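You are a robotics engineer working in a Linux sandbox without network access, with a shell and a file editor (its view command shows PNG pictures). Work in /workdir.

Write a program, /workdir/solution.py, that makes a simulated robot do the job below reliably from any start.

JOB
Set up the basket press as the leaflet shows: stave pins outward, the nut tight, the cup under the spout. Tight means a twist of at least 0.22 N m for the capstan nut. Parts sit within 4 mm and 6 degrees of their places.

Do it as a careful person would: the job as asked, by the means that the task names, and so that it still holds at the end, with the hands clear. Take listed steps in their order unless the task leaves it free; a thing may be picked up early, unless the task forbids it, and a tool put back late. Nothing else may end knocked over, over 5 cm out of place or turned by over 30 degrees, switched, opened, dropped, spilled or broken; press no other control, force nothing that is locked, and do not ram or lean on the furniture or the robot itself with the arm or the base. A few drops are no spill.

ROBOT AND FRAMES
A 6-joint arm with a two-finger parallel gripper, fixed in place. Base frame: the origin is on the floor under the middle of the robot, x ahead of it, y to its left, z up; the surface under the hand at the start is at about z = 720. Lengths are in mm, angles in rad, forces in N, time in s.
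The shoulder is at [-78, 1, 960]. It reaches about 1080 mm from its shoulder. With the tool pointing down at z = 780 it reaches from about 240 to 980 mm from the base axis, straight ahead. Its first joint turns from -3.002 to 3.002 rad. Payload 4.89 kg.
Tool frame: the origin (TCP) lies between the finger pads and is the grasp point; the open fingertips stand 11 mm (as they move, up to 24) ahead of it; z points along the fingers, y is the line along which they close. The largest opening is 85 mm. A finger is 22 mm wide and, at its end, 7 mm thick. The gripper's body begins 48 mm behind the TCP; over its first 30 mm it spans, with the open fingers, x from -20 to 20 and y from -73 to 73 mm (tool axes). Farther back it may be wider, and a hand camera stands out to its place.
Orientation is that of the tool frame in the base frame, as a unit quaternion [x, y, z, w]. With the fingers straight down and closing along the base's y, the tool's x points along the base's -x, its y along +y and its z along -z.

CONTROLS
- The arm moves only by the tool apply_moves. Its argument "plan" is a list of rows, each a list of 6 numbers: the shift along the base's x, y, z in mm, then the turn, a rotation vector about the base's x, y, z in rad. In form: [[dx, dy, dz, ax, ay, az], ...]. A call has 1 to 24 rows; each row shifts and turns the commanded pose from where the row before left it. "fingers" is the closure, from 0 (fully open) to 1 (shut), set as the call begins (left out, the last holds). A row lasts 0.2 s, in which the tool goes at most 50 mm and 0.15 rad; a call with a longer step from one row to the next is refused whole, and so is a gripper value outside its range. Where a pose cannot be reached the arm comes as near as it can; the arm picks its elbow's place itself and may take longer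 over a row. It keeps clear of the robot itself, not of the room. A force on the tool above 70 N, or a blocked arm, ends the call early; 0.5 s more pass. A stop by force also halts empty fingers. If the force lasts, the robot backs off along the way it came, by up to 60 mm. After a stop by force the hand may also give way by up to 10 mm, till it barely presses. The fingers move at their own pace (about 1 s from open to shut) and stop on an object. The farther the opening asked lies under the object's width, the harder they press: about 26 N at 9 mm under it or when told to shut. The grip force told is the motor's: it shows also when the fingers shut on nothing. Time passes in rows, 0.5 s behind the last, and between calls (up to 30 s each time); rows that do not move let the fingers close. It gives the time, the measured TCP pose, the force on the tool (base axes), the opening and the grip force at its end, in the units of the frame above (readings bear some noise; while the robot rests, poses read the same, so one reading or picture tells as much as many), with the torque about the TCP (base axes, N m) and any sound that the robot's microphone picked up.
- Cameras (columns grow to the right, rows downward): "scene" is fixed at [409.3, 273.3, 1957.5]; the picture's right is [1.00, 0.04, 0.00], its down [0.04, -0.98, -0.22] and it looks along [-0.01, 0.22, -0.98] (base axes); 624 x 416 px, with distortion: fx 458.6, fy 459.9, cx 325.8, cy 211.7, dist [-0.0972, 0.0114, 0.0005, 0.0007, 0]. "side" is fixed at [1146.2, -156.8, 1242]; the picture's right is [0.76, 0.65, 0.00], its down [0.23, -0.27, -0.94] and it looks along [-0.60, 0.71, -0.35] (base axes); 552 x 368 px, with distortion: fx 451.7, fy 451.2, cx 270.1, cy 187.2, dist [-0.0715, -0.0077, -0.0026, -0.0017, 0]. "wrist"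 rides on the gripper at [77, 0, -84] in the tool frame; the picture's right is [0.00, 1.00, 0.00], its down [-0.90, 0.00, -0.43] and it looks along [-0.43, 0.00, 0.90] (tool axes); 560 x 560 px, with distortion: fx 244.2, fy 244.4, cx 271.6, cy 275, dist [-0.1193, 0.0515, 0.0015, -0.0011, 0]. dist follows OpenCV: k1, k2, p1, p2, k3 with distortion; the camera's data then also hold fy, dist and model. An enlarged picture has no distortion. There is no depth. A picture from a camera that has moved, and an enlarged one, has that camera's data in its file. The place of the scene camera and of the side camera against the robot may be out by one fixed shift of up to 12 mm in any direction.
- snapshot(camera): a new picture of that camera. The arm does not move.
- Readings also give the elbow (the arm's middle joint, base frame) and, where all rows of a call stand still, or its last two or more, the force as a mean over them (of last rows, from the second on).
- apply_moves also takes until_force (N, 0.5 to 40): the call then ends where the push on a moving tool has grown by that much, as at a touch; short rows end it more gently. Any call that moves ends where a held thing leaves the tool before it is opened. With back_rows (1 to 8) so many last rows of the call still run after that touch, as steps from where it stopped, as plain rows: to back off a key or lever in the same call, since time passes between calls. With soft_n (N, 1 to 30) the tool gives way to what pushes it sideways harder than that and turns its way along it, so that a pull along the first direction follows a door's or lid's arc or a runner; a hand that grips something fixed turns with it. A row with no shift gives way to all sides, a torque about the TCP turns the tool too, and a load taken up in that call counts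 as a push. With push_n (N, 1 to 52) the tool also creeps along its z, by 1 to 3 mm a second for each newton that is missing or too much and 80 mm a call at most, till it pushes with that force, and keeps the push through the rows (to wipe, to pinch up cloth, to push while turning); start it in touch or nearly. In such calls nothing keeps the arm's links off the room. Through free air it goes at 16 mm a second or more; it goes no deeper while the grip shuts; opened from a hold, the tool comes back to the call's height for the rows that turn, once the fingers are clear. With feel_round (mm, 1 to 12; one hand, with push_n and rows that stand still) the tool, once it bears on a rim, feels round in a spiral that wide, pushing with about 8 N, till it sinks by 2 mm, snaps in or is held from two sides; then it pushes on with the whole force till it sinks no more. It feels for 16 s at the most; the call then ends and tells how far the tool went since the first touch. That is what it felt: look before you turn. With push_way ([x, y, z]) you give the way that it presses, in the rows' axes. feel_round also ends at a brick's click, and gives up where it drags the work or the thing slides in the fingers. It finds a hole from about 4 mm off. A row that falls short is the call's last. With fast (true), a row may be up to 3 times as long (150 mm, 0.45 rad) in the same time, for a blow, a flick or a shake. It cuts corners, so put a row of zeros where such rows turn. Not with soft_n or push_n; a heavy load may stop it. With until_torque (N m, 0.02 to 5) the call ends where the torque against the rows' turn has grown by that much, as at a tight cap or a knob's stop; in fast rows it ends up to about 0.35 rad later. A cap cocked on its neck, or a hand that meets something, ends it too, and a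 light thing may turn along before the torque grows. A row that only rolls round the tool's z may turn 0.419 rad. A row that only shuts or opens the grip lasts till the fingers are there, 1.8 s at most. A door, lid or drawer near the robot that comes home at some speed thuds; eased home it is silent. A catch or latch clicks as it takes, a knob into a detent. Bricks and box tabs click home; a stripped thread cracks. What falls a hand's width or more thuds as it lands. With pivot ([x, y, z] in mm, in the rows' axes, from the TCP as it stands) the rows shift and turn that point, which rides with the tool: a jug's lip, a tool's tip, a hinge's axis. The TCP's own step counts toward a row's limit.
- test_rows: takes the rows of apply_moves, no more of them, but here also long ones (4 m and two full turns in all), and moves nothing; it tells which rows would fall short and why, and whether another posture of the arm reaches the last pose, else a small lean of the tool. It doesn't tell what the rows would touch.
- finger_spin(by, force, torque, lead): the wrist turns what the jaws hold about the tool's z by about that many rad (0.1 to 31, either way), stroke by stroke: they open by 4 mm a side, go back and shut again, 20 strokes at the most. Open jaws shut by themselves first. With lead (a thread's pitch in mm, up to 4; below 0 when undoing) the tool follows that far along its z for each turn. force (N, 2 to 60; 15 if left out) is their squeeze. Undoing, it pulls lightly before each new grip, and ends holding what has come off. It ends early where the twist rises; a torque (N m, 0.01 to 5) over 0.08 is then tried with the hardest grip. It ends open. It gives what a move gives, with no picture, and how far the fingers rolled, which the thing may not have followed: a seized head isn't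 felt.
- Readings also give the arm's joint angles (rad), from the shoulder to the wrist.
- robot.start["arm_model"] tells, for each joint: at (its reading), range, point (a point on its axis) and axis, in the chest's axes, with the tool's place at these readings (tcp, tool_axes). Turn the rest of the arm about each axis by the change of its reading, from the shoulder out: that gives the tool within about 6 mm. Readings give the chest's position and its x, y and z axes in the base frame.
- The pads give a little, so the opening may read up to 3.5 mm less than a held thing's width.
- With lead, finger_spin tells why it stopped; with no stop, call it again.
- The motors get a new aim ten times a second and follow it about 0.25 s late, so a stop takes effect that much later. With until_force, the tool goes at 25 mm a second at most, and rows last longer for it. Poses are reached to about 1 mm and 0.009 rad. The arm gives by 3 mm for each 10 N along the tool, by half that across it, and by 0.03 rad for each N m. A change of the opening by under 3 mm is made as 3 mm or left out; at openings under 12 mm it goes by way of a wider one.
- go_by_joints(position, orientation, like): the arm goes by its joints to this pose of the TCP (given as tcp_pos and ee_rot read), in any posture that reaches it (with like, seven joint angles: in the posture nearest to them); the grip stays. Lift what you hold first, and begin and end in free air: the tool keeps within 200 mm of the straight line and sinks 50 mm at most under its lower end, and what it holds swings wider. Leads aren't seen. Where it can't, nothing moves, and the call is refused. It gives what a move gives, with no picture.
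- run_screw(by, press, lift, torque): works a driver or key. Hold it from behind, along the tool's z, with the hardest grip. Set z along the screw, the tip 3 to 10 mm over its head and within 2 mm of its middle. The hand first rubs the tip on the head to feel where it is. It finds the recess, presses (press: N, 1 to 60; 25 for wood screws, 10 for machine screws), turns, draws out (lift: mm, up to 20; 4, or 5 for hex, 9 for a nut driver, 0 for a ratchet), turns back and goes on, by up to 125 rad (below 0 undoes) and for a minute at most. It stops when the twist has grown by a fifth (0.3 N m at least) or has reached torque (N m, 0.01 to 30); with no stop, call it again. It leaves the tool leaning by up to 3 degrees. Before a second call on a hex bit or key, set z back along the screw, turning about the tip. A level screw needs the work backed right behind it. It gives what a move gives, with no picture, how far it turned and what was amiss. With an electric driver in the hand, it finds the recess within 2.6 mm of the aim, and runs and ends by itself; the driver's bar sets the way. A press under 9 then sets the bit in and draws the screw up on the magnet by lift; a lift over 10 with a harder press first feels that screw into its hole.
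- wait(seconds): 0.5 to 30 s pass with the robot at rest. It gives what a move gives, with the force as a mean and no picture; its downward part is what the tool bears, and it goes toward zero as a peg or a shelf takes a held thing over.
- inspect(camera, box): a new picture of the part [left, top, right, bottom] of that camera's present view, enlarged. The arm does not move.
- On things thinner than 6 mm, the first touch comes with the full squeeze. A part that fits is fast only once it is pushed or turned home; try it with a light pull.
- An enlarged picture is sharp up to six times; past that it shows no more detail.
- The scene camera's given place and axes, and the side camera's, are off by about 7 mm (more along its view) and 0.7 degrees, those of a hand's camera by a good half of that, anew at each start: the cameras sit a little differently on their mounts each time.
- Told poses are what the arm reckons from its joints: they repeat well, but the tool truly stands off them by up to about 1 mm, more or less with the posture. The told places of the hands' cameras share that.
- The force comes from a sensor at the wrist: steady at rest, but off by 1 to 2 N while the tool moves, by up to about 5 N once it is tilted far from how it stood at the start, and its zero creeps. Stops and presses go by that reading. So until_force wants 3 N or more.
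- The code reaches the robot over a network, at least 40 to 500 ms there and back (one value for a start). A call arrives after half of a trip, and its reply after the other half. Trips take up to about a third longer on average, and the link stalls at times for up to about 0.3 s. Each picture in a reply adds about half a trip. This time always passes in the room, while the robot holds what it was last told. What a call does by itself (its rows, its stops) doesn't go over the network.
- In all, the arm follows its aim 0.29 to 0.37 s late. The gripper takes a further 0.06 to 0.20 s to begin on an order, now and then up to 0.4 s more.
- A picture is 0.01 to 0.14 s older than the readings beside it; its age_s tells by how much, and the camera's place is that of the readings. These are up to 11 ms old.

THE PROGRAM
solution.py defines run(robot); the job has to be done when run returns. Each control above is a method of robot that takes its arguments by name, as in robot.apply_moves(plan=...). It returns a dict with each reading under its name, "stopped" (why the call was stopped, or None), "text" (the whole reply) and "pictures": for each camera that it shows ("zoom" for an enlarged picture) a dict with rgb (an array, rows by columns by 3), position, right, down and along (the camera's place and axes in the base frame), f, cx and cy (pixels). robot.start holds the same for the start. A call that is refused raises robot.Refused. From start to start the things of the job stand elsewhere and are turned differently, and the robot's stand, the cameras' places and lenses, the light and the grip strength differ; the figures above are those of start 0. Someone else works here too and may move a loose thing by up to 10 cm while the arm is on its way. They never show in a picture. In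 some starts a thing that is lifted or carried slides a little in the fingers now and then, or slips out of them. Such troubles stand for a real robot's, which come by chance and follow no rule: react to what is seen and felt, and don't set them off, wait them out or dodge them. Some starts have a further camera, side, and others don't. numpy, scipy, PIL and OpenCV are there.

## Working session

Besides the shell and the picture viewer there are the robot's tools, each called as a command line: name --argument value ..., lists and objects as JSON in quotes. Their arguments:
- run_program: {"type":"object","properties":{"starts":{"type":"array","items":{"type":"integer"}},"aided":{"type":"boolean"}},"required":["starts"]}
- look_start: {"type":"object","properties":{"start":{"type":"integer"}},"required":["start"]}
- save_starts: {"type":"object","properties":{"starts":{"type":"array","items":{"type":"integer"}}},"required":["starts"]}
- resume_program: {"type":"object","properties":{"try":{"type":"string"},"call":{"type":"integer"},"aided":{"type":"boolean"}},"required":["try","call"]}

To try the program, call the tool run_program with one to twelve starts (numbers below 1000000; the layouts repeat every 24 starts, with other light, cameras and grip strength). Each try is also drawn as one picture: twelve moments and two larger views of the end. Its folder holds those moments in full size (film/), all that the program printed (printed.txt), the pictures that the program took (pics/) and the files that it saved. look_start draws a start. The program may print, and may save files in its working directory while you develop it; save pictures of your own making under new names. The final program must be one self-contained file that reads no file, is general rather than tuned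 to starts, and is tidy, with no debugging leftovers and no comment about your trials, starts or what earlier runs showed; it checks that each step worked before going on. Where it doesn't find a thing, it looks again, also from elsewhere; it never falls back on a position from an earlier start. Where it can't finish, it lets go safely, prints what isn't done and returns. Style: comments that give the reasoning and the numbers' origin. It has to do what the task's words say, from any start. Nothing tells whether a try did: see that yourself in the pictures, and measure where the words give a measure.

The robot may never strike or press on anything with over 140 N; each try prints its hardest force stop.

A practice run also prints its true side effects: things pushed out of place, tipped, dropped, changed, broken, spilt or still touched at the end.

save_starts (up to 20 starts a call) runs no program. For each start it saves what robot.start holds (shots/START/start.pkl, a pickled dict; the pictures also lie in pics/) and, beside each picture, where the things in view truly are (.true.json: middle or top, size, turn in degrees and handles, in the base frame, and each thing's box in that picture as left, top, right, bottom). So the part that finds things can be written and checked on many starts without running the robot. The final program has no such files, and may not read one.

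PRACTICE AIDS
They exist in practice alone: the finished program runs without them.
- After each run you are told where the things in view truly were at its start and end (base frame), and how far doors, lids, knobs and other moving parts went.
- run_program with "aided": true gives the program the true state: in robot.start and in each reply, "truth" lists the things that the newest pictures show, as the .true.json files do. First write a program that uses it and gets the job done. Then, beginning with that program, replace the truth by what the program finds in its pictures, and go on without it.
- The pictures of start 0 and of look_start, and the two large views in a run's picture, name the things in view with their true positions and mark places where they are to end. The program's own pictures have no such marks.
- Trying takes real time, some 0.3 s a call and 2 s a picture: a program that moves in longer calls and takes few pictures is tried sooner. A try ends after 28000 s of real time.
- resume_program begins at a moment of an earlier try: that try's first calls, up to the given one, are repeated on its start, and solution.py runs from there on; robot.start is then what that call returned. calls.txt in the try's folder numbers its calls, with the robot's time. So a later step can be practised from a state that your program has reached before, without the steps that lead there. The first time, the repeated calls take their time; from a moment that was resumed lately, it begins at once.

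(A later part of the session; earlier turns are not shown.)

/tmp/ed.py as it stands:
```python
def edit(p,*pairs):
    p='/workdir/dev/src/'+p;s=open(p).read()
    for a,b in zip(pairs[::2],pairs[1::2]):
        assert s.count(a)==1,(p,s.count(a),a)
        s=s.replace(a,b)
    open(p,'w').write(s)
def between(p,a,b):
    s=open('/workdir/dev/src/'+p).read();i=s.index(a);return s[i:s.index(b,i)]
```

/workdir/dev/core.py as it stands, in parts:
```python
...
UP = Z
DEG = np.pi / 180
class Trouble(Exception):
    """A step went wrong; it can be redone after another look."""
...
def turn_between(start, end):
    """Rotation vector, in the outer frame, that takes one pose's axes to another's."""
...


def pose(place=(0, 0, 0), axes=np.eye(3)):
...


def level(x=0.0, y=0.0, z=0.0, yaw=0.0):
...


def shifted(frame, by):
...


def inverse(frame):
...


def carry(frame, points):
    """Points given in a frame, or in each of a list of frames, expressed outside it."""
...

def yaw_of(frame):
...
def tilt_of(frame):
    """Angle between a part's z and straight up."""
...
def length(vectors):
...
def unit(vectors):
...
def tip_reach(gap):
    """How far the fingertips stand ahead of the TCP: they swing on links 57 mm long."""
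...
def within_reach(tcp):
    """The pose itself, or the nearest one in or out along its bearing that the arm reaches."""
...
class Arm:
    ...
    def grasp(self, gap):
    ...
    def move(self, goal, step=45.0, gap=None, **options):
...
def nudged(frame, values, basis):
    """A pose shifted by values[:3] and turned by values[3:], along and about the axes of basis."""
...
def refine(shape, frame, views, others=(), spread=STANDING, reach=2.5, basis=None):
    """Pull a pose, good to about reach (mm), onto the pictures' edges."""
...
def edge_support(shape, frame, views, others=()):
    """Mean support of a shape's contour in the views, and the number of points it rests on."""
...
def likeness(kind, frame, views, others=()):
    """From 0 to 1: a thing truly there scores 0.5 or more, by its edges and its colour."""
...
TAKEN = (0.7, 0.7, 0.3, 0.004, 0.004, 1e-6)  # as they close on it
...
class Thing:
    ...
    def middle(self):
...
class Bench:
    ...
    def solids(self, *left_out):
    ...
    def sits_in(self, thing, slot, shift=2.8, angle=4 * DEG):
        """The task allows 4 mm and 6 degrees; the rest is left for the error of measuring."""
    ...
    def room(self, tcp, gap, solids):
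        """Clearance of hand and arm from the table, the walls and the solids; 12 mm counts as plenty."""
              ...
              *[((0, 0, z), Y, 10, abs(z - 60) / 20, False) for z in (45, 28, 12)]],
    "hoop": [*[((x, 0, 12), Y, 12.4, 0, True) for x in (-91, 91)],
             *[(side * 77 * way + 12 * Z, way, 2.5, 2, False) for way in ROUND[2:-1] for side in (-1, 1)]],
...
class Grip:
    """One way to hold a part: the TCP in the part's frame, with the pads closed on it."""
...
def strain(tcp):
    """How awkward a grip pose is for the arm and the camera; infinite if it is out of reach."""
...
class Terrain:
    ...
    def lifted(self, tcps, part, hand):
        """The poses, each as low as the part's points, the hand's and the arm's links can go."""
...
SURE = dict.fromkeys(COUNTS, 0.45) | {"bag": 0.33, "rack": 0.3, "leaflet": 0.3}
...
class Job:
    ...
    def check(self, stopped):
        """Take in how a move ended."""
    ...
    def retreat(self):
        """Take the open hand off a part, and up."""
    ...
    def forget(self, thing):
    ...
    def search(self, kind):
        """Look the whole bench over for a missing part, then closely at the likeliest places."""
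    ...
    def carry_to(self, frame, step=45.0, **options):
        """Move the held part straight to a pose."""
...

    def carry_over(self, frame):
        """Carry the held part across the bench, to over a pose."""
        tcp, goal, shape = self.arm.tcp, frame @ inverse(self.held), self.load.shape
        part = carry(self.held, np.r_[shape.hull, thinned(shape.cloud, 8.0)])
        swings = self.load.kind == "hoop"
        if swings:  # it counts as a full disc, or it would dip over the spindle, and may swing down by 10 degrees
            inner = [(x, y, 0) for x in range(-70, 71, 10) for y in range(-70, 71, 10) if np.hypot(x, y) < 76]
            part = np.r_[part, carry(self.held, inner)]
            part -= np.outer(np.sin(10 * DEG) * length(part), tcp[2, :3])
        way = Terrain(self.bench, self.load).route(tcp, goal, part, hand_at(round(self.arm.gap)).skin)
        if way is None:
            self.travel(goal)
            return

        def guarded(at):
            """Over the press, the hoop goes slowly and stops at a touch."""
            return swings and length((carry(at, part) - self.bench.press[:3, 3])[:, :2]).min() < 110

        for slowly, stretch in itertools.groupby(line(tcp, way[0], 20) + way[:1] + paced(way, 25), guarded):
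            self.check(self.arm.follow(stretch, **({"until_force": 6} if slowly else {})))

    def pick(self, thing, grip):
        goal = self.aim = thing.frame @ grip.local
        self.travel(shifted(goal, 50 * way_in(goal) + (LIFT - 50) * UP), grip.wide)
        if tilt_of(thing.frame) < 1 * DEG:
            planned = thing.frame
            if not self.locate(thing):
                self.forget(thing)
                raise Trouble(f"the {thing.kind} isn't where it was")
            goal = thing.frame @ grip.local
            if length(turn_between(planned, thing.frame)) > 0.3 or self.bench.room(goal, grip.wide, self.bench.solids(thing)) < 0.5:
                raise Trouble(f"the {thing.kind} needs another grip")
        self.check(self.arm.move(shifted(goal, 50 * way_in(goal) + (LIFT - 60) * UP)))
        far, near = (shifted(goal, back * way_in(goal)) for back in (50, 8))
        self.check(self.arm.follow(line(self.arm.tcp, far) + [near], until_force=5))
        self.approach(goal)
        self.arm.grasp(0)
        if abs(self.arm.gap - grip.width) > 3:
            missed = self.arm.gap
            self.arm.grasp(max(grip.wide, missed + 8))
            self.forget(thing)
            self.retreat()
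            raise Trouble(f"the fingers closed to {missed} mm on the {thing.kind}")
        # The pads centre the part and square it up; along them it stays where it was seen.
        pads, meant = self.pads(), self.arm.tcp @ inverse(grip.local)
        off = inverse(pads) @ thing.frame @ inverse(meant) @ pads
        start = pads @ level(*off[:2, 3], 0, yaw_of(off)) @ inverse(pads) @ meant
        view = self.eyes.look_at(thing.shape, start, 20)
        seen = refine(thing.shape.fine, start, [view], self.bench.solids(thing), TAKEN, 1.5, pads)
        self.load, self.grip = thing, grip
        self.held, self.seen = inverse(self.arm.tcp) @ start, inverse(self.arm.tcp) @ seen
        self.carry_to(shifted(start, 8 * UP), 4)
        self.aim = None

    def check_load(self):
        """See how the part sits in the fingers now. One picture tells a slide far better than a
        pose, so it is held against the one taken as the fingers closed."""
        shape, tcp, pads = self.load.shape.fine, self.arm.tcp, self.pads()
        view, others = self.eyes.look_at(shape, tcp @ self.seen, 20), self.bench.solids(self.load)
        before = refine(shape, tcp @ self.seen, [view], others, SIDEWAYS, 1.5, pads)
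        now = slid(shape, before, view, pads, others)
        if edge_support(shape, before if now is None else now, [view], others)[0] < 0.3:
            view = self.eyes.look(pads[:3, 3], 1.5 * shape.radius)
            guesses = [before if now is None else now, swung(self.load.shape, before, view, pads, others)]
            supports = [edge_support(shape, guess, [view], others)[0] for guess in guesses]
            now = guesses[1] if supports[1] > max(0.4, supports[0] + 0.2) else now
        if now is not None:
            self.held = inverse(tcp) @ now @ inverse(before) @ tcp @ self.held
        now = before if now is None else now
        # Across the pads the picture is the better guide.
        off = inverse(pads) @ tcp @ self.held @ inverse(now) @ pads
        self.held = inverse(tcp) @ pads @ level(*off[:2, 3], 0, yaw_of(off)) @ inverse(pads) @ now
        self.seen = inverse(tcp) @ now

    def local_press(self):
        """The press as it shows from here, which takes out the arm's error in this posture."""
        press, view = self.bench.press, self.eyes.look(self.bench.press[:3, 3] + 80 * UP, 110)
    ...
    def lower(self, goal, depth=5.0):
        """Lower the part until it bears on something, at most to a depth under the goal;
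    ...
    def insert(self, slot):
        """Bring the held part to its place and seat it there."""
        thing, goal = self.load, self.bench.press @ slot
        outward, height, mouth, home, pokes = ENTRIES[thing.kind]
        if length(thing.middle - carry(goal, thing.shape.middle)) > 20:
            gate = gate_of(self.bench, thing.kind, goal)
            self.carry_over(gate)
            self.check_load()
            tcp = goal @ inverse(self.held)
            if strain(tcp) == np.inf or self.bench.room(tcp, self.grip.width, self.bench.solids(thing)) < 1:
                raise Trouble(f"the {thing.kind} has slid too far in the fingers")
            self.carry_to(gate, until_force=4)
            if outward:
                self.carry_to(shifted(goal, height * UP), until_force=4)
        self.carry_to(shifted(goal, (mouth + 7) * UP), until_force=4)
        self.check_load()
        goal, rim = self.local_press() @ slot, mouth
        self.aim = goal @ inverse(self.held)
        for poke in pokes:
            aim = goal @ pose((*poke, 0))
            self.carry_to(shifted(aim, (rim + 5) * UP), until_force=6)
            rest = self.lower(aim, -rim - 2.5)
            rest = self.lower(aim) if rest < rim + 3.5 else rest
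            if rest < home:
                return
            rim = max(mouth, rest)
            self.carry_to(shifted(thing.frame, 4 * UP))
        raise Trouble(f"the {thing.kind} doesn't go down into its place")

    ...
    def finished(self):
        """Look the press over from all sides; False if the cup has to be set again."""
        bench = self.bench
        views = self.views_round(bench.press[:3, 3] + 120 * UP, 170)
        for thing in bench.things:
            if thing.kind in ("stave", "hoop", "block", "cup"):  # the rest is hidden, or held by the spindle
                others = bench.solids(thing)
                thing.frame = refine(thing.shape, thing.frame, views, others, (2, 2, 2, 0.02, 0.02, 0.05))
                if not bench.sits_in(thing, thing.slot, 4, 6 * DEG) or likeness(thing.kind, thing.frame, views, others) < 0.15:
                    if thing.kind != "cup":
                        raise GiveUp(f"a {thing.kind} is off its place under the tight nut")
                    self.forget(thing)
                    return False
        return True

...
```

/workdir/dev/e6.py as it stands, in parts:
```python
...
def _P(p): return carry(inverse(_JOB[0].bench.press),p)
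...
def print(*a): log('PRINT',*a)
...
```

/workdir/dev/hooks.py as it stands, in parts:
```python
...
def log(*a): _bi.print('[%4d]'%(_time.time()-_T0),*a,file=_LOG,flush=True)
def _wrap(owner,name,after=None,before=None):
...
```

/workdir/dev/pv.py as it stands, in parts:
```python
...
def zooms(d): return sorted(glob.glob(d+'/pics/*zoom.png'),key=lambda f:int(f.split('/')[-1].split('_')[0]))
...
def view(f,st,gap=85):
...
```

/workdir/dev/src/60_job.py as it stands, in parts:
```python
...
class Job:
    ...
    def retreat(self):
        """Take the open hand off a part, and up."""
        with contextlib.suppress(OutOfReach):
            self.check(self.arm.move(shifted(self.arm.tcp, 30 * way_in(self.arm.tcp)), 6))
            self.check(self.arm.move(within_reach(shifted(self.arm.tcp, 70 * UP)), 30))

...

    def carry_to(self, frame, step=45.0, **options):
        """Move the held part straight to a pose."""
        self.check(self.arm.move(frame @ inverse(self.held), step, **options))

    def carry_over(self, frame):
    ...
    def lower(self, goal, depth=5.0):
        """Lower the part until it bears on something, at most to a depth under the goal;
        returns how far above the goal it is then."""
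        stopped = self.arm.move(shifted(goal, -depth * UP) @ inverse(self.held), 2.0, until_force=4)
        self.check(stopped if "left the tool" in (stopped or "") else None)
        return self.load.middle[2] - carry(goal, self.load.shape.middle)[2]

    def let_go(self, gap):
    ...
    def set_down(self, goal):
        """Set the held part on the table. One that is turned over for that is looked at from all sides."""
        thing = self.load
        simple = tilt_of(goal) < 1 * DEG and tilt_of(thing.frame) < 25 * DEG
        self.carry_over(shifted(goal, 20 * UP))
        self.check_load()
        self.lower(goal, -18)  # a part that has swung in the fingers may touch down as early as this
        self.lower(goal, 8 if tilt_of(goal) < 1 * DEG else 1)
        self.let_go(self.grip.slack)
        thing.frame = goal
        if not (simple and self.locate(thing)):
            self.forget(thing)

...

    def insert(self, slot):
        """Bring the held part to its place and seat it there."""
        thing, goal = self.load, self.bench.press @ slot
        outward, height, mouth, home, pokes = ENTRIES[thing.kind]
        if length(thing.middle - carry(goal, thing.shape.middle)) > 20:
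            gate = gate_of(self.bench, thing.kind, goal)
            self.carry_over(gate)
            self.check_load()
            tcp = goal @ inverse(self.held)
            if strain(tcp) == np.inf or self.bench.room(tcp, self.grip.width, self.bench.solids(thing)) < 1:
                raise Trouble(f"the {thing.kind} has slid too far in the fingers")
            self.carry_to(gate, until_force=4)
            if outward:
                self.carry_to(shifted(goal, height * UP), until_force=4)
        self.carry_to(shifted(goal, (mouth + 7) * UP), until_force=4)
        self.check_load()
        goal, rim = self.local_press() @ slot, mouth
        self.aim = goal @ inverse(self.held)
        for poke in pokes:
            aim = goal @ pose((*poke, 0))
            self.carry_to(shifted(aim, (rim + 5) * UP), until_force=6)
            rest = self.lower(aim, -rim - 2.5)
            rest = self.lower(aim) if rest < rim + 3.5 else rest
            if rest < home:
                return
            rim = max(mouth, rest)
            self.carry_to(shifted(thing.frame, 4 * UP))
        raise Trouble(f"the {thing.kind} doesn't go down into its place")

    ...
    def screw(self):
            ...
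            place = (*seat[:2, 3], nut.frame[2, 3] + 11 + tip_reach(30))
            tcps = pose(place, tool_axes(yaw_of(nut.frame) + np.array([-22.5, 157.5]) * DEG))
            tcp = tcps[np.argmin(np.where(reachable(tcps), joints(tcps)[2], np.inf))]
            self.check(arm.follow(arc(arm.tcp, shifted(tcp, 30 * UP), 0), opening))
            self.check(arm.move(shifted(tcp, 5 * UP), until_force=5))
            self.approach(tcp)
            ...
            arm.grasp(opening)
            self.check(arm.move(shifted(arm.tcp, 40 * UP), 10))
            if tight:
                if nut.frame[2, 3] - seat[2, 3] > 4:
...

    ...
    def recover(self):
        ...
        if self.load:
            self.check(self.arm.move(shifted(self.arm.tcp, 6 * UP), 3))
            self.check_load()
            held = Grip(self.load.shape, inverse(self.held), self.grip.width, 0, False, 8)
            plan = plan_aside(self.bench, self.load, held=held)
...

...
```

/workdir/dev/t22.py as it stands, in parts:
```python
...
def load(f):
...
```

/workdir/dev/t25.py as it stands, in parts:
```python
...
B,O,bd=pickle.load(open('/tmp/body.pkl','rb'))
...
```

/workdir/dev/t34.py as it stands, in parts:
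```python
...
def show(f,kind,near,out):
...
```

View /tmp/m.png

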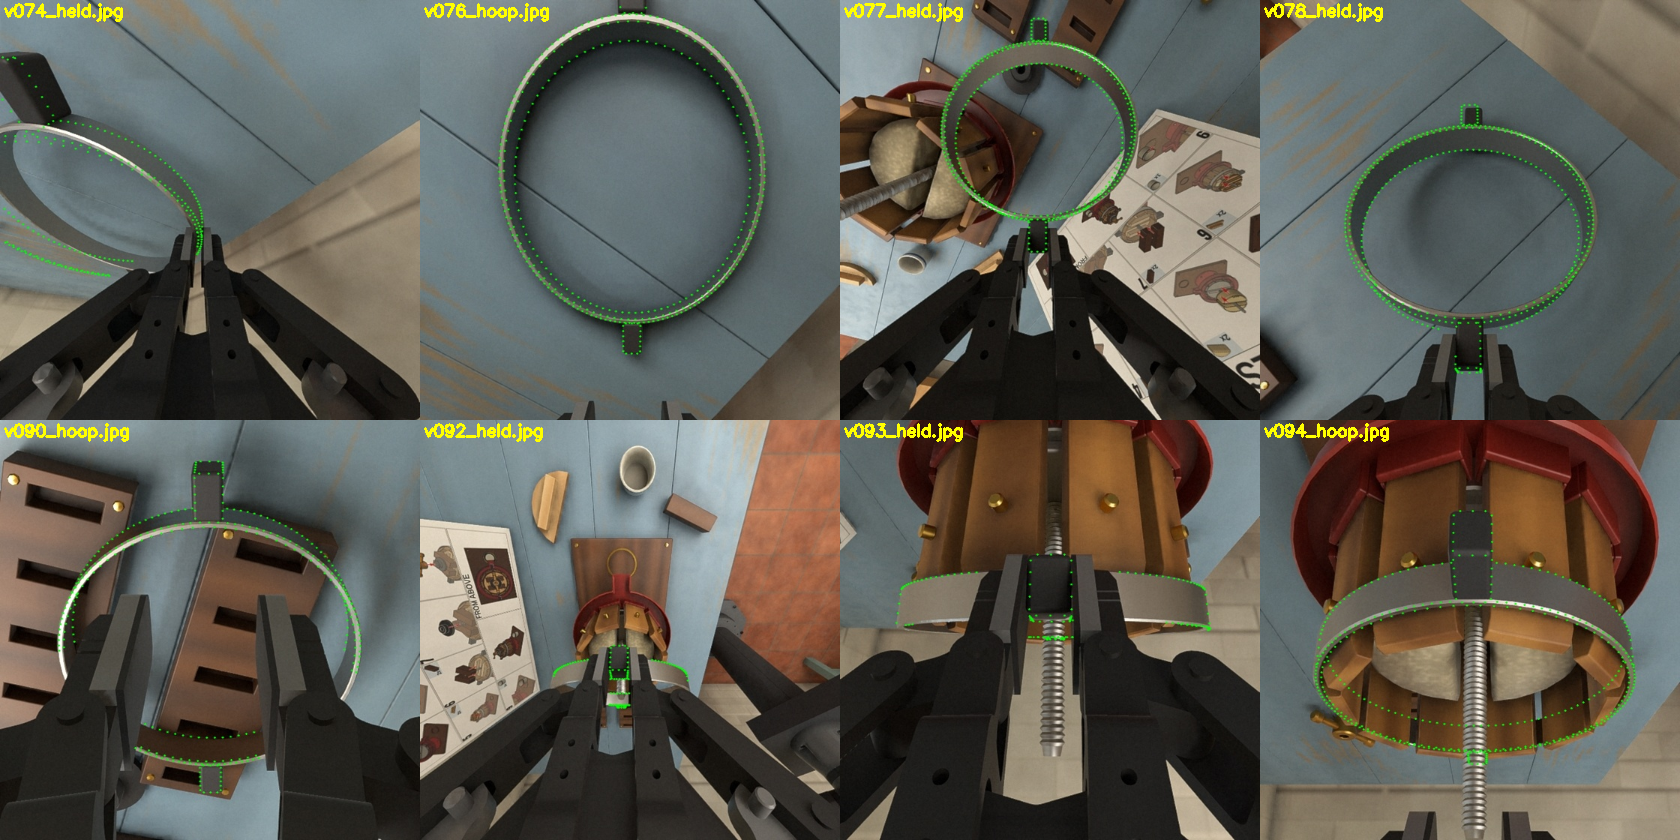

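```bash
cd /workdir/runs; python3 - <<'E'
import glob,re,collections,numpy as np
S=collections.defaultdict(list)
for f in glob.glob('02[5-9]*/log.txt')+glob.glob('030*/log.txt'):
    k=None
    for l in open(f,errors='ignore'):
        m=re.search(r'PICK (\w+).* w ([\d.]+)',l)
        if m:k=m[1]+(' rim' if m[2]=='2.5' else '')
        m=re.search(r'load .*sup ([-\d.]+) (v\d+)',l)
        if m:S[k].append((float(m[1]),f.split('/')[0]+' '+m[2]))
for k,v in S.items(): v.sort();print(k,len(v),'med',v[len(v)//2][0],v[:6])
E
cd ../dev; cat > t36.py <<'E'
from pv import *
d='../runs/030_start36';f=sorted(glob.glob(d+'/state_*final.pkl'))[-1];st=pickle.load(open(f,'rb'));B=load(f)
print(len(zooms(d)),sum(l.split()[-1]=='inspect' for l in open(d+'/calls.txt')))
V=[view(z,st) for z in zooms(d)[-7:]]
for t in B.things:
    if t.kind in('stave','hoop','block','cup'):
        o=B.solids(t);g=B.press@t.slot;out=[]
        for s in (t.frame,g):
            fr=refine(t.shape,s,V,o,(2,2,2,0.02,0.02,0.05));D=inverse(g)@fr
            out+=[(carry(fr,t.shape.middle)-carry(g,t.shape.middle)).round(1),round(length(turn_between(g,fr))/DEG,1),round(likeness(t.kind,fr,V,o),2)]
        print(t.kind,*out)
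E
python3 t36.py
```

```text
hoop rim 11 med 0.85 [(0.19, '030_start20 v051'), (0.27, '029_start17 v003'), (0.32, '030_start36 v074'), (0.38, '028_start16 v010'), (0.76, '029_start17 v015'), (0.85, '029_start17 v006')]
stave 174 med 0.75 [(0.16, '030_start22 v029'), (0.5, '030_start21 v047'), (0.56, '030_start21 v046'), (0.56, '030_start23 v022'), (0.57, '030_start22 v084'), (0.6, '030_start21 v051')]
hoop 22 med 0.57 [(0.45, '030_start35 v055'), (0.46, '030_start36 v092'), (0.47, '030_start22 v092'), (0.48, '030_start22 v091'), (0.5, '030_start18 v053'), (0.5, '030_start35 v056')]
bag 32 med 0.56 [(0.33, '030_start23 v002'), (0.36, '030_start36 v025'), (0.39, '030_start19 v006'), (0.42, '030_start35 v002'), (0.46, '030_start18 v003'), (0.47, '030_start35 v003')]
plate 32 med 0.73 [(0.64, '030_start22 v099'), (0.66, '030_start23 v058'), (0.67, '030_start22 v096'), (0.68, '030_start19 v054'), (0.68, '030_start23 v055'), (0.69, '030_start20 v063')]
block 35 med 0.75 [(0.11, '030_start22 v110'), (0.23, '030_start22 v108'), (0.59, '030_start21 v067'), (0.6, '030_start35 v067'), (0.62, '030_start35 v068'), (0.63, '030_start21 v068')]
disc 16 med 0.55 [(0.49, '030_start21 v075'), (0.5, '030_start22 v118'), (0.51, '030_start36 v113'), (0.52, '030_start36 v112'), (0.53, '030_start35 v075'), (0.54, '030_start22 v117')]
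nut 16 med 0.66 [(0.5, '030_start22 v122'), (0.5, '030_start36 v117'), (0.52, '030_start20 v085'), (0.52, '030_start22 v123'), (0.53, '030_start36 v116'), (0.57, '030_start23 v075')]
cup 18 med 0.61 [(0.48, '030_start19 v079'), (0.5, '030_start18 v082'), (0.51, '030_start19 v078'), (0.52, '030_start35 v084'), (0.55, '030_start21 v084'), (0.58, '030_start22 v127')]
243 243
block [ 0.1 -1.5  0.2] 1.1 0.55 [ 0.1 -1.5  0.2] 1.1 0.55
block [-0.5 -0.7 -0.2] 1.4 0.52 [-0.5 -0.7 -0.1] 1.4 0.52
cup [ 0.9 -2.6  0.1] 0.9 0.66 [ 0.6 -1.4 -0.7] 2.0 0.66
stave [ 0.   0.6 -0.2] 0.7 0.57 [-0.   0.6 -0.2] 0.8 0.56
stave [ 0.1  0.5 -0.7] 1.2 0.55 [ 0.   0.4 -0.7] 1.0 0.59
stave [ 0.2 -0.  -0.5] 0.6 0.53 [ 0.2 -0.  -0.5] 0.6 0.53
stave [-0.3 -0.8  0.3] 1.0 0.61 [-0.3 -0.7  0.3] 1.1 0.61
stave [-0.  -0.1 -0. ] 0.8 0.55 [ 0.1 -0.1 -0. ] 0.9 0.54
stave [ 0.6 -0.4  0.2] 0.3 0.53 [ 0.7 -0.3  0.2] 0.8 0.52
stave [-0.4  0.2 -0.5] 0.6 0.43 [-0.4  0.2 -0.4] 0.5 0.43
stave [-0.3  0.3 -0.4] 0.5 0.45 [-0.3  0.3 -0.5] 0.6 0.45
stave [ 0.1 -0.6 -0.8] 0.7 0.53 [ 0.1 -0.6 -0.8] 0.7 0.53
stave [ 1.1 -3.9 -0.3] 3.5 0.16 [-0.1  0.1  0.1] 0.1 0.58
hoop [-0.7  0.4 -0.1] 0.2 0.78 [-0.7  0.4 -0. ] 0.1 0.78
```

```bash
cd /workdir/dev; cp -r src src_030; cat > /tmp/p1.py <<'E'
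import sys;sys.path.insert(0,'/tmp')
from ed import *
edit('50_plan.py','Y, 12.4, 0, True) for x in (-91, 91)','Y, 14, 0, True) for x in (-91, 91)')
edit('60_job.py','''        tcp, goal, shape = self.arm.tcp, frame @ inverse(self.held), self.load.shape
        part =''','''        self.draw_out()
        tcp, goal, shape = self.arm.tcp, frame @ inverse(self.held), self.load.shape
        part =''',
'''may swing down by 10 degrees''','''may swing down by 15 degrees''',
'np.sin(10 * DEG) * length(part)','np.sin(15 * DEG) * length(part)',
'''    def carry_over(self, frame):''','''    def draw_out(self):
        """A held part that is under the tray or the spout has to come out sideways before it can rise."""
        press, frame = self.bench.press, self.arm.tcp @ self.held
        points = carry(inverse(press) @ frame, self.load.shape.cloud)
        away, points = unit(points.mean(0) * (1, 1, 0)), points[points[:, 2] < 60]
        for distance in range(0, 100, 5):
            x, y, _ = (points + distance * away).T
            if not ((np.hypot(x, y) < 102) | (np.abs(y) < 20) & (x > 0) & (x < 125)).any():
                break
        if distance:
            self.carry_to(shifted(frame, distance * press[:3, :3] @ away), until_force=5)

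    def carry_over(self, frame):''',
'''        seen = refine(thing.shape.fine, start, [view], self.bench.solids(thing), TAKEN, 1.5, pads)
        self.load''','''        seen = refine(thing.shape.fine, start, [view], others, TAKEN, 1.5, pads)
        if upright and edge_support(thing.shape.fine, seen, [view], others)[0] < SURE[thing.kind] - 0.17:
            self.abandon(thing, grip, "has moved since it was seen")
        self.load''',
'''        goal = self.aim = thing.frame @ grip.local
''','''        goal = self.aim = thing.frame @ grip.local
        upright, others = tilt_of(thing.frame) < 1 * DEG, self.bench.solids(thing)
''',
'''        if tilt_of(thing.frame) < 1 * DEG:
            planned''','''        if upright:
            planned''',
'self.bench.room(goal, grip.wide, self.bench.solids(thing)) < 0.5','self.bench.room(goal, grip.wide, others) < 0.5',
'''            missed = self.arm.gap
            self.arm.grasp(max(grip.wide, missed + 8))
            self.forget(thing)
            self.retreat()
            raise Trouble(f"the fingers closed to {missed} mm on the {thing.kind}")
''','''            self.abandon(thing, grip, "isn't between the fingers as planned")
''',
'''    def pick(self, thing, grip):''','''    def abandon(self, thing, grip, reason):
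        """Give up a grip before the part is lifted."""
        self.arm.grasp(max(grip.wide, self.arm.gap + 8))
        self.forget(thing)
        self.retreat()
        raise Trouble(f"the {thing.kind} {reason}")

    def pick(self, thing, grip):''',
'''        self.carry_to(shifted(start, 8 * UP), 4)
        self.aim = None
''','''        self.carry_to(shifted(start, 8 * UP), 4)
        if thing.kind == "hoop" and grip.fits:
            self.steady()
        self.aim = None

    def steady(self):
        """Held by a lug, the hoop swings down if the grip is weak, until its ring bears on the fingers.
        That has to happen where it lay, not over the staves: so lift it there and level it till it stays."""
        flat = level(*self.load.frame[:3, 3], yaw_of(self.load.frame))
        for rise in (40, 130, 0, 0):  # 170 mm let it hang at 50 degrees
            held = self.held
            if rise:
                self.check(self.arm.move(within_reach(shifted(self.arm.tcp, rise * UP)), 15))
            else:
                self.carry_over(shifted(flat, 100 * UP))
            self.check_load()
            if length(turn_between(held, self.held)) < 5 * DEG and rise != 130:
                return
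''',
'''        pose, so it is held against the one taken as the fingers closed."""''','''        pose, so it is held against the one taken as the fingers closed. False if it doesn't show."""''',
'''        self.seen = inverse(tcp) @ now

''','''        self.seen = inverse(tcp) @ now
        return edge_support(shape, now, [view], others)[0] > SURE[self.load.kind] - 0.17

''',
'''            self.carry_over(gate)
            self.check_load()
            tcp = goal @ inverse(self.held)
            if strain(tcp) == np.inf or self.bench.room(tcp, self.grip.width, self.bench.solids(thing)) < 1:
''','''            self.carry_over(gate)
            shows = self.check_load()
            tcp = goal @ inverse(self.held)
            if not shows or strain(tcp) == np.inf or self.bench.room(tcp, self.grip.width, self.bench.solids(thing)) < 0.3:
''',
'''            rest = self.lower(aim) if rest < rim + 3.5 else rest
''','''            if rest < rim + 3.5 or not self.arm.reply["stopped"]:
                rest = self.lower(aim)
''',
'''                thing.frame = refine(thing.shape, thing.frame, views, others, (2, 2, 2, 0.02, 0.02, 0.05))
                if not bench.sits_in(thing, thing.slot, 4, 6 * DEG) or likeness(thing.kind, thing.frame, views, others) < 0.15:
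''','''                # What went in later may have pushed it from where it was seen, most likely home.
                fits = [refine(thing.shape, frame, views, others, (2, 2, 2, 0.02, 0.02, 0.05))
                        for frame in (thing.frame, bench.press @ thing.slot)]
                scores = [likeness(thing.kind, frame, views, others) for frame in fits]
                thing.frame = fits[np.argmax(scores)]
                if not bench.sits_in(thing, thing.slot, 4, 6 * DEG) or max(scores) < 0.15:
''')
E
cd src; python3 /tmp/p1.py; cd ..; cat >> hooks.py <<'E'
def _gr(r,s,shape,frame,views,others=(),spread=None,*a):
    if spread is TAKEN: log('   taken sup %.2f'%edge_support(shape,r,views,others)[0])
_wrap(None,'refine',lambda r,s,*a,**k:_gr(r,s,*a))
E
python3 build.py hooks.py e6.py ../runs/030_start36/state_0457_hoop.pkl "_LIMIT=[700]"; python3 lint.py core.py | grep -v "unused local"| cut -c1-150; grep -n "def check_load" -A24 src/60_job.py
```

```text
call 457
unused globals ['ALONG_X', 'NUT_ARM']
no attr self.__dict__ 528
unused methods []
long lines [1039, 1071, 1094, 1102, 1141, 1271, 1501, 1529, 1675, 1678, 1718, 1793, 2214]
339:    def check_load(self):
340-        """See how the part sits in the fingers now. One picture tells a slide far better than a
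341-        pose, so it is held against the one taken as the fingers closed. False if it doesn't show."""
342-        shape, tcp, pads = self.load.shape.fine, self.arm.tcp, self.pads()
343-        view, others = self.eyes.look_at(shape, tcp @ self.seen, 20), self.bench.solids(self.load)
344-        before = refine(shape, tcp @ self.seen, [view], others, SIDEWAYS, 1.5, pads)
345-        now = slid(shape, before, view, pads, others)
346-        if edge_support(shape, before if now is None else now, [view], others)[0] < 0.3:
347-            view = self.eyes.look(pads[:3, 3], 1.5 * shape.radius)
348-            guesses = [before if now is None else now, swung(self.load.shape, before, view, pads, others)]
349-            supports = [edge_support(shape, guess, [view], others)[0] for guess in guesses]
350-            now = guesses[1] if supports[1] > max(0.4, supports[0] + 0.2) else now
351-        if now is not None:
352-            self.held = inverse(tcp) @ now @ inverse(before) @ tcp @ self.held
353-        now = before if now is None else now
354-        # Across the pads the picture is the better guide.
355-        off = inverse(pads) @ tcp @ self.held @ inverse(now) @ pads
356-        self.held = inverse(tcp) @ pads @ level(*off[:2, 3], 0, yaw_of(off)) @ inverse(pads) @ now
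357-        self.seen = inverse(tcp) @ now
358-        return edge_support(shape, now, [view], others)[0] > SURE[self.load.kind] - 0.17
359-
360-    def local_press(self):
361-        """The press as it shows from here, which takes out the arm's error in this posture."""
362-        press, view = self.bench.press, self.eyes.look(self.bench.press[:3, 3] + 80 * UP, 110)
363-        others = self.bench.solids(self.load)[1:] + [(self.load.shape, self.arm.tcp @ self.held)]
```

resume_program --try "030_start36" --call 456

```text
start 36: the program ran to its end; ended at 1636 s after 288 calls; force stops 0; side effects: none; picture: runs/031_start36/film.png
truly, at the start (base frame, mm): press stave middle [470.0, 77.0, 769.0], turned -165.0 degrees; press stave middle [392.0, 446.0, 769.0], turned -94.0 degrees; press stave middle [677.0, 427.0, 769.0], turned -126.0 degrees; press stave middle [357.0, 280.0, 769.0], turned -1.0 degrees; press stave middle [437.0, 626.0, 769.0], turned 120.0 degrees; press stave middle [496.0, 428.0, 769.0], turned -44.0 degrees; press stave middle [468.0, 529.0, 769.0], turned -150.0 degrees; press stave middle [333.0, 527.0, 769.0], turned 77.0 degrees; press stave middle [753.0, 328.0, 769.0], turned 159.0 degrees; press stave middle [400.0, 581.0, 769.0], turned -32.0 degrees; steel hoop middle [1075.0, -103.0, 729.0], turned -139.0 degrees; pulp bag middle [304.0, 388.0, 745.0], turned -124.0 degrees; half plate middle [960.0, 92.0, 734.0], turned -67.0 degrees; pressing block middle [440.0, 254.0, 735.0], turned 168.0 degrees; pulp bag middle [529.0, 202.0, 745.0], turned -143.0 degrees; half plate middle [873.0, -252.0, 734.0], turned 52.0 degrees
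truly, at the end (base frame, mm): press stave middle [711.0, 232.0, 841.0], turned -9.0 degrees; press stave middle [668.0, 226.0, 841.0], turned 27.0 degrees; press stave middle [650.0, 113.0, 841.0], turned 135.0 degrees; press stave middle [689.0, 93.0, 841.0], turned 171.0 degrees; press stave middle [630.0, 152.0, 841.0], turned 99.0 degrees; press stave middle [732.0, 99.0, 841.0], turned -153.0 degrees; press stave middle [770.0, 174.0, 841.0], turned -81.0 degrees; press stave middle [750.0, 212.0, 841.0], turned -45.0 degrees; press stave middle [763.0, 131.0, 841.0], turned -117.0 degrees; press stave middle [637.0, 195.0, 841.0], turned 63.0 degrees; steel hoop middle [197.0, 460.0, 729.0], turned -138.0 degrees; pulp bag middle [677.0, 140.0, 835.0], turned 137.0 degrees; half plate middle [960.0, 92.0, 734.0], turned -67.0 degrees; pressing block middle [440.0, 254.0, 735.0], turned 168.0 degrees; pulp bag middle [725.0, 186.0, 835.0], turned -46.0 degrees; half plate middle [873.0, -252.0, 734.0], turned 52.0 degrees
```

```bash
cd /workdir; d=runs/031_start36; cut -c1-200 $d/log.txt | head -70
```

```text
[   0] STEP hoop call 458 t 904.9 MB 96
[   1] PICK hoop [-549.29   19.94    9.1 ] tilt 0 lean 0 pad [91.  0. 12.] w 14 30 call 458
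[   3]    fit hoop moved [ 0.24  0.32  0.   -0.    0.   -0.56] score 0.75 v001
[   8]      rows t=918 3 0 {} -> [-600.25   95.62   26.6 ] F [-0.07 -0.57  1.1 ] T [0.08, 0.09, 0.05] gap 13.9 
[   9]    taken sup 0.66
[  14]    load SLID [  4.42  -0.11 -21.03  -0.05 -13.95   0.08] sup 0.88 v002
[  20]    load SLID [  8.22  -0.27 -34.44  -0.25 -21.7    0.08] sup 0.89 v003
[  20]    NOROUTE
[  28]    load SLID [ 20.41  -0.55 -51.27  -0.18 -32.42   0.02] sup 0.66 v004
[  28]    NOROUTE
[  34]    SHORT at [ 293.6  546.  1070. ] e shoulder); short by 21.0 mm and 0.0 rad) | joints allow a turn about the tool's z of: [3.142, -2.793] | chest position: [0.0, -0.1, 959.8] | chest axes: [[1
[  34] PRINT Trying again: the arm doesn't get where it should.
[  40]    SWUNG? [ 63.98  -0.38 -85.24  -0.62 -60.35  -0.2 ] 0.00 0.37 v005
[  40]    load SLID [ 63.5   -0.17 -85.13  -0.51 -60.35   0.  ] sup 0.41 v006
[  40]   SETDOWN [-548.67  -46.29   82.8 ] tilt 76 call 476
[  40]    NOROUTE
[  47]    load SLID [-5.65  0.62 -2.35  1.03 -0.39  0.08] sup 0.35 v007
[  49]    lower 18.4 F [0.6 0.  1.7]
[  51]    lower -1.5 F [ 0.5 -0.5  2.7]
[  54] REVIEW [-550.    -55.     85.07] call 483
[  81]    seek hoop [-524.63   11.62    9.1 ] tilt 0 score 0.78 v008
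[  81] STEP hoop call 497 t 985.4 MB 372
[  81] PICK hoop [-524.63   11.62    9.1 ] tilt 0 lean 0 pad [91.  0. 12.] w 14 30 call 497
[  89]    fit hoop moved [-0.04  0.23  0.    0.    0.    0.46] score 0.74 v009
[  95]      rows t=1011 3 0 {} -> [-597.32  -42.05   26.3 ] F [-0.62 -0.06  0.73] T [-0.11, -0.03, -0.01] gap 13.9 
[  96]    taken sup 0.69
[ 101]    load SLID [  4.78   0.28 -22.8    0.43 -13.11   0.05] sup 0.78 v010
[ 107]    load SLID [  6.14  -0.77 -27.04  -0.57 -18.51   0.23] sup 0.84 v011
[ 107]    NOROUTE
[ 115]    load SLID [ 20.86  -0.08 -49.15   0.03 -33.24  -0.01] sup 0.69 v012
[ 115]    NOROUTE
[ 124]    load SLID [ 20.54   0.19 -48.35   0.22 -34.41   0.06] sup 0.59 v013
[ 124]   INSERT [  0.    0.  144.2] 0 call 513
[ 124]    NOROUTE
[ 137]    SHORT at [ 674.5   73.5 1090. ] short by 7.0 mm and 0.0 rad) | joints allow a turn about the tool's z of: [3.142, -2.967] | chest position: [0.1, -0.2, 959.8] | chest axes: [[1.0, -0.0001, -
[ 137] PRINT Trying again: the arm doesn't get where it should.
[ 143]    SWUNG? [ 19.54  -0.09 -49.05  -0.35 -34.69  -0.  ] 0.06 0.52 v014
[ 143]    load SLID [ 19.77  -0.43 -49.17  -0.37 -34.69  -0.07] sup 0.49 v015
[ 143]   SETDOWN [-541.6   -52.53   88.54] tilt 74 call 518
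[ 144]    NOROUTE
[ 152]    load ok [ 0.   -0.2  -0.    0.47 -0.    0.11] sup 0.37 v016
[ 154]    lower 18.6 F [ 0.5 -0.2  1.7]
[ 157]      rows t=1061 10 None {'until_force': 4} -> [-526.12    4.27  175.  ] F [ 0.2 -0.2  4. ] T [-0.06, -0.42, -0.14] gap 13.9 stopped in row 10: touch
[ 157]    lower 0.7 F [ 0.2 -0.2  4. ]
[ 160] REVIEW [-550.    -55.     91.03] call 525
[ 186]    seek hoop [-476.56  -25.46    9.1 ] tilt 0 score 0.79 v017
[ 186] STEP hoop call 539 t 1092.0 MB 402
[ 186] PICK hoop [-476.56  -25.46    9.1 ] tilt 0 lean 0 pad [91.  0. 12.] w 14 30 call 539
[ 194]    fit hoop moved [ 0.14 -0.29  0.    0.    0.    0.29] score 0.72 v018
[ 201]      rows t=1117 3 0 {} -> [-531.06  -99.39   26.5 ] F [ 0.02 -0.06  0.97] T [-0.03, 0.15, 0.0] gap 13.9 
[ 202]    taken sup 0.71
[ 208]    load SLID [  3.55  -0.12 -21.63  -0.13 -13.5    0.03] sup 0.85 v019
[ 213]    load SLID [  8.74   0.32 -32.18   0.04 -20.51  -0.44] sup 0.83 v020
[ 220]    load SLID [ 19.62   0.97 -51.95   0.39 -32.79  -0.04] sup 0.62 v021
[ 220]    NOROUTE
[ 231]    load SLID [ 24.77   0.67 -49.29  -0.04 -34.9   -0.29] sup 0.37 v022
[ 231]   INSERT [  0.    0.  144.2] 0 call 555
[ 232]    NOROUTE
[ 246]    SHORT at [ 673.1   74.2 1085.5] shoulder); short by 40.0 mm and 0.017 rad) | joints allow a turn about the tool's z of: [3.142, -2.793] | chest position: [0.0, -0.2, 959.8] | chest axes: [[1
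[ 246] PRINT Trying again: the arm doesn't get where it should.
[ 253]    SWUNG? [ 14.81   0.76 -45.47   0.29 -31.26  -0.35] 0.00 0.38 v023
[ 253]    load ok [-0.    0.42  0.   -0.05 -0.    0.02] sup 0.01 v024
[ 253]   SETDOWN [-549.84  -46.32   74.65] tilt 72 call 561
[ 254]    NOROUTE
[ 264]    SWUNG? [  3.62   1.15 -43.34   0.09 -23.37  -0.6 ] 0.07 0.14 v025
[ 264]    load SLID [ 0.   -1.25 -0.03 -1.2  -0.01  0.41] sup 0.05 v026
[ 265]    lower 17.6 F [0.4 0.  0.4]
[ 267]      rows t=1166 10 None {'until_force': 4} -> [-472.8  -29.8  157.4] F [ 0.5 -0.3  0.6] T [-0.09, -0.2, -0.09] gap 13.9 stopped in row 9: touch
[ 267]    lower 6.0 F [ 0.5 -0.3  0.6]
[ 271] REVIEW [-550.    -55.     77.39] call 569
```

```bash
cd /workdir/dev; cat > /tmp/p1.py <<'E'
import sys;sys.path.insert(0,'/tmp')
from ed import *
edit('60_job.py',between('60_job.py','''        if thing.kind == "hoop" and grip.fits:
            self.steady()''','    def check_load(self):'),'''        if thing.kind == "hoop" and grip.fits:
            # If it is going to sag, it should do so here and not over the staves. 170 mm let it hang at 50 degrees.
            for rise in (40, 130):
                self.check(self.arm.move(within_reach(shifted(self.arm.tcp, rise * UP)), 15))
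                self.check_load()
                if not self.sag():
                    break
        self.aim = None

''',
'''    def carry_to(self, frame, step=45.0, **options):
        """Move the held part straight to a pose."""
        self.check(self.arm.move(frame @ inverse(self.held), step, **options))
''','''    def sag(self):
        """How far the hoop has swung down about the lug that it is held by; under 8 degrees count as none.
        A weak grip can't hold it level, so it is left to hang till its far side rests on something."""
        swing = turn_between(self.held, inverse(self.grip.local)) @ Y
        return swing if self.load.kind == "hoop" and self.grip.fits and abs(swing) > 8 * DEG else 0.0

    def resting(self, share=1.0):
        """The held part's pose in the tool frame, with its sag (or a share of that) undone."""
        return nudged(self.held, (0, 0, 0, 0, share * self.sag(), 0), level(z=tip_reach(self.grip.width) - 10))

    def carry_to(self, frame, step=45.0, **options):
        """Move the held part straight to a pose."""
        self.check(self.arm.move(frame @ inverse(self.resting()), step, **options))

    def shift(self, by, step=45.0, **options):
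        self.check(self.arm.move(within_reach(shifted(self.arm.tcp, by)), step, **options))
''',
'''                self.check(self.arm.move(within_reach(shifted(self.arm.tcp, rise * UP)), 15))
''','''                self.shift(rise * UP, 15)
''',
'''        press, frame = self.bench.press, self.arm.tcp @ self.held
        points = carry(inverse(press) @ frame, self.load.shape.cloud)
''','''        points = carry(inverse(self.bench.press) @ self.arm.tcp @ self.held, self.load.shape.cloud)
''',
'''            self.carry_to(shifted(frame, distance * press[:3, :3] @ away), until_force=5)
''','''            self.shift(distance * self.bench.press[:3, :3] @ away, until_force=5)
''',
'self.arm.tcp, frame @ inverse(self.held), self.load.shape','self.arm.tcp, frame @ inverse(self.resting()), self.load.shape',
'''        stopped = self.arm.move(shifted(goal, -depth * UP) @ inverse(self.held), 2.0, until_force=4)
        self.check(stopped if "left the tool" in (stopped or "") else None)
        return self.load.middle[2] - carry(goal, self.load.shape.middle)[2]
''','''        tcp = goal @ inverse(self.resting())
        stopped = self.arm.move(shifted(tcp, -depth * UP), 2.0, until_force=4)
        self.check(stopped if "left the tool" in (stopped or "") else None)
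        return self.arm.tcp[2, 3] - tcp[2, 3]
''',
'''        simple = tilt_of(goal) < 1 * DEG and tilt_of(thing.frame) < 25 * DEG
''','''        simple = tilt_of(goal) < 1 * DEG and tilt_of(self.arm.tcp @ self.resting()) < 25 * DEG
''',
'''        self.lower(goal, -18)  #''','''        if self.sag():
            self.carry_to(shifted(goal, 20 * UP), until_force=10)
        self.lower(goal, -18)  #''',
'''    def insert(self, slot):''','''    def hook(self, goal):
        """Set a sagging hoop's low side on the pins behind the staves, and swing its lug down about that."""
        outward = -np.sign(self.grip.local[0, 3]) * goal[:3, 0]
        edge = 75.8 * outward @ goal[:3, :3]  # of the ring's inside, across from the hand
        axes = (goal @ inverse(self.resting()))[:3, :3]

        def tcp_for(beyond, over, share=0.0):
            return pose(carry(goal, edge) + beyond * outward + over * UP - axes @ carry(self.resting(share), edge), axes)

        # It comes down 6 mm beyond the staves, to midway between their tops and their pins. Drawn back
        # 2 mm more than it takes, it leans on them, and so can't miss the pins.
        start = tcp_for(6, 13)
        way = [shifted(start, max(0, self.arm.tcp[2, 3] - start[2, 3]) * UP), start, tcp_for(-2, 13)]
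        # At 11 degrees its near side is about to pass the staves' tops.
        way += [tcp_for(-2, 0, share) for share in np.linspace(0, max(0, 1 - 11 * DEG / abs(self.sag())), 6)]
        for tcp in way:
            self.check(self.arm.move(tcp, until_force=10))
        self.held, self.seen = self.resting(), self.resting() @ inverse(self.held) @ self.seen

    def insert(self, slot):''',
'''            tcp = goal @ inverse(self.held)
            if not shows''','''            tcp = goal @ inverse(self.resting())
            if not shows''',
'''            self.carry_to(gate, until_force=4)
''','''            if self.sag():
                self.hook(goal)
            else:
                self.carry_to(gate, until_force=4)
''',
'self.aim = goal @ inverse(self.held)','self.aim = goal @ inverse(self.resting())',
'            self.carry_to(shifted(thing.frame, 4 * UP))\n','            self.shift(4 * UP)\n',
'''            self.check(self.arm.move(shifted(self.arm.tcp, 6 * UP), 3))
''','''            self.shift(6 * UP, 3)
''',
'Grip(self.load.shape, inverse(self.held), self.grip.width','Grip(self.load.shape, inverse(self.resting()), self.grip.width',
'''            self.check(self.arm.move(within_reach(shifted(self.arm.tcp, 70 * UP)), 30))''','''            self.shift(70 * UP, 30)''',
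'''            self.check(arm.move(shifted(arm.tcp, 40 * UP), 10))''','''            self.shift(40 * UP, 10)''')
E
cd src; python3 /tmp/p1.py; grep -n "def within_reach" -A6 30_arm.py; cd ..; cat >> hooks.py <<'E'
_wrap(Job,'hook',lambda r,s,j,g:log('   hooked',_P(j.arm.tcp[:3,3]),j.arm.force),lambda j,g:log('   HOOK sag %.0f'%(j.sag()/DEG),_P(j.arm.tcp[:3,3])))
E
```

```text
67:def within_reach(tcp):
68-    """The pose itself, or the nearest one in or out along its bearing that the arm reaches."""
69-    outward = turn(UP * bearing(tcp[:3, 3]))[:, 0]
70-    candidates = shifted(tcp, np.outer(sorted(range(-500, 500, 5), key=abs), outward))
71-    return candidates[np.argmax(joints(candidates)[1] > 0)]
72-
73-
```

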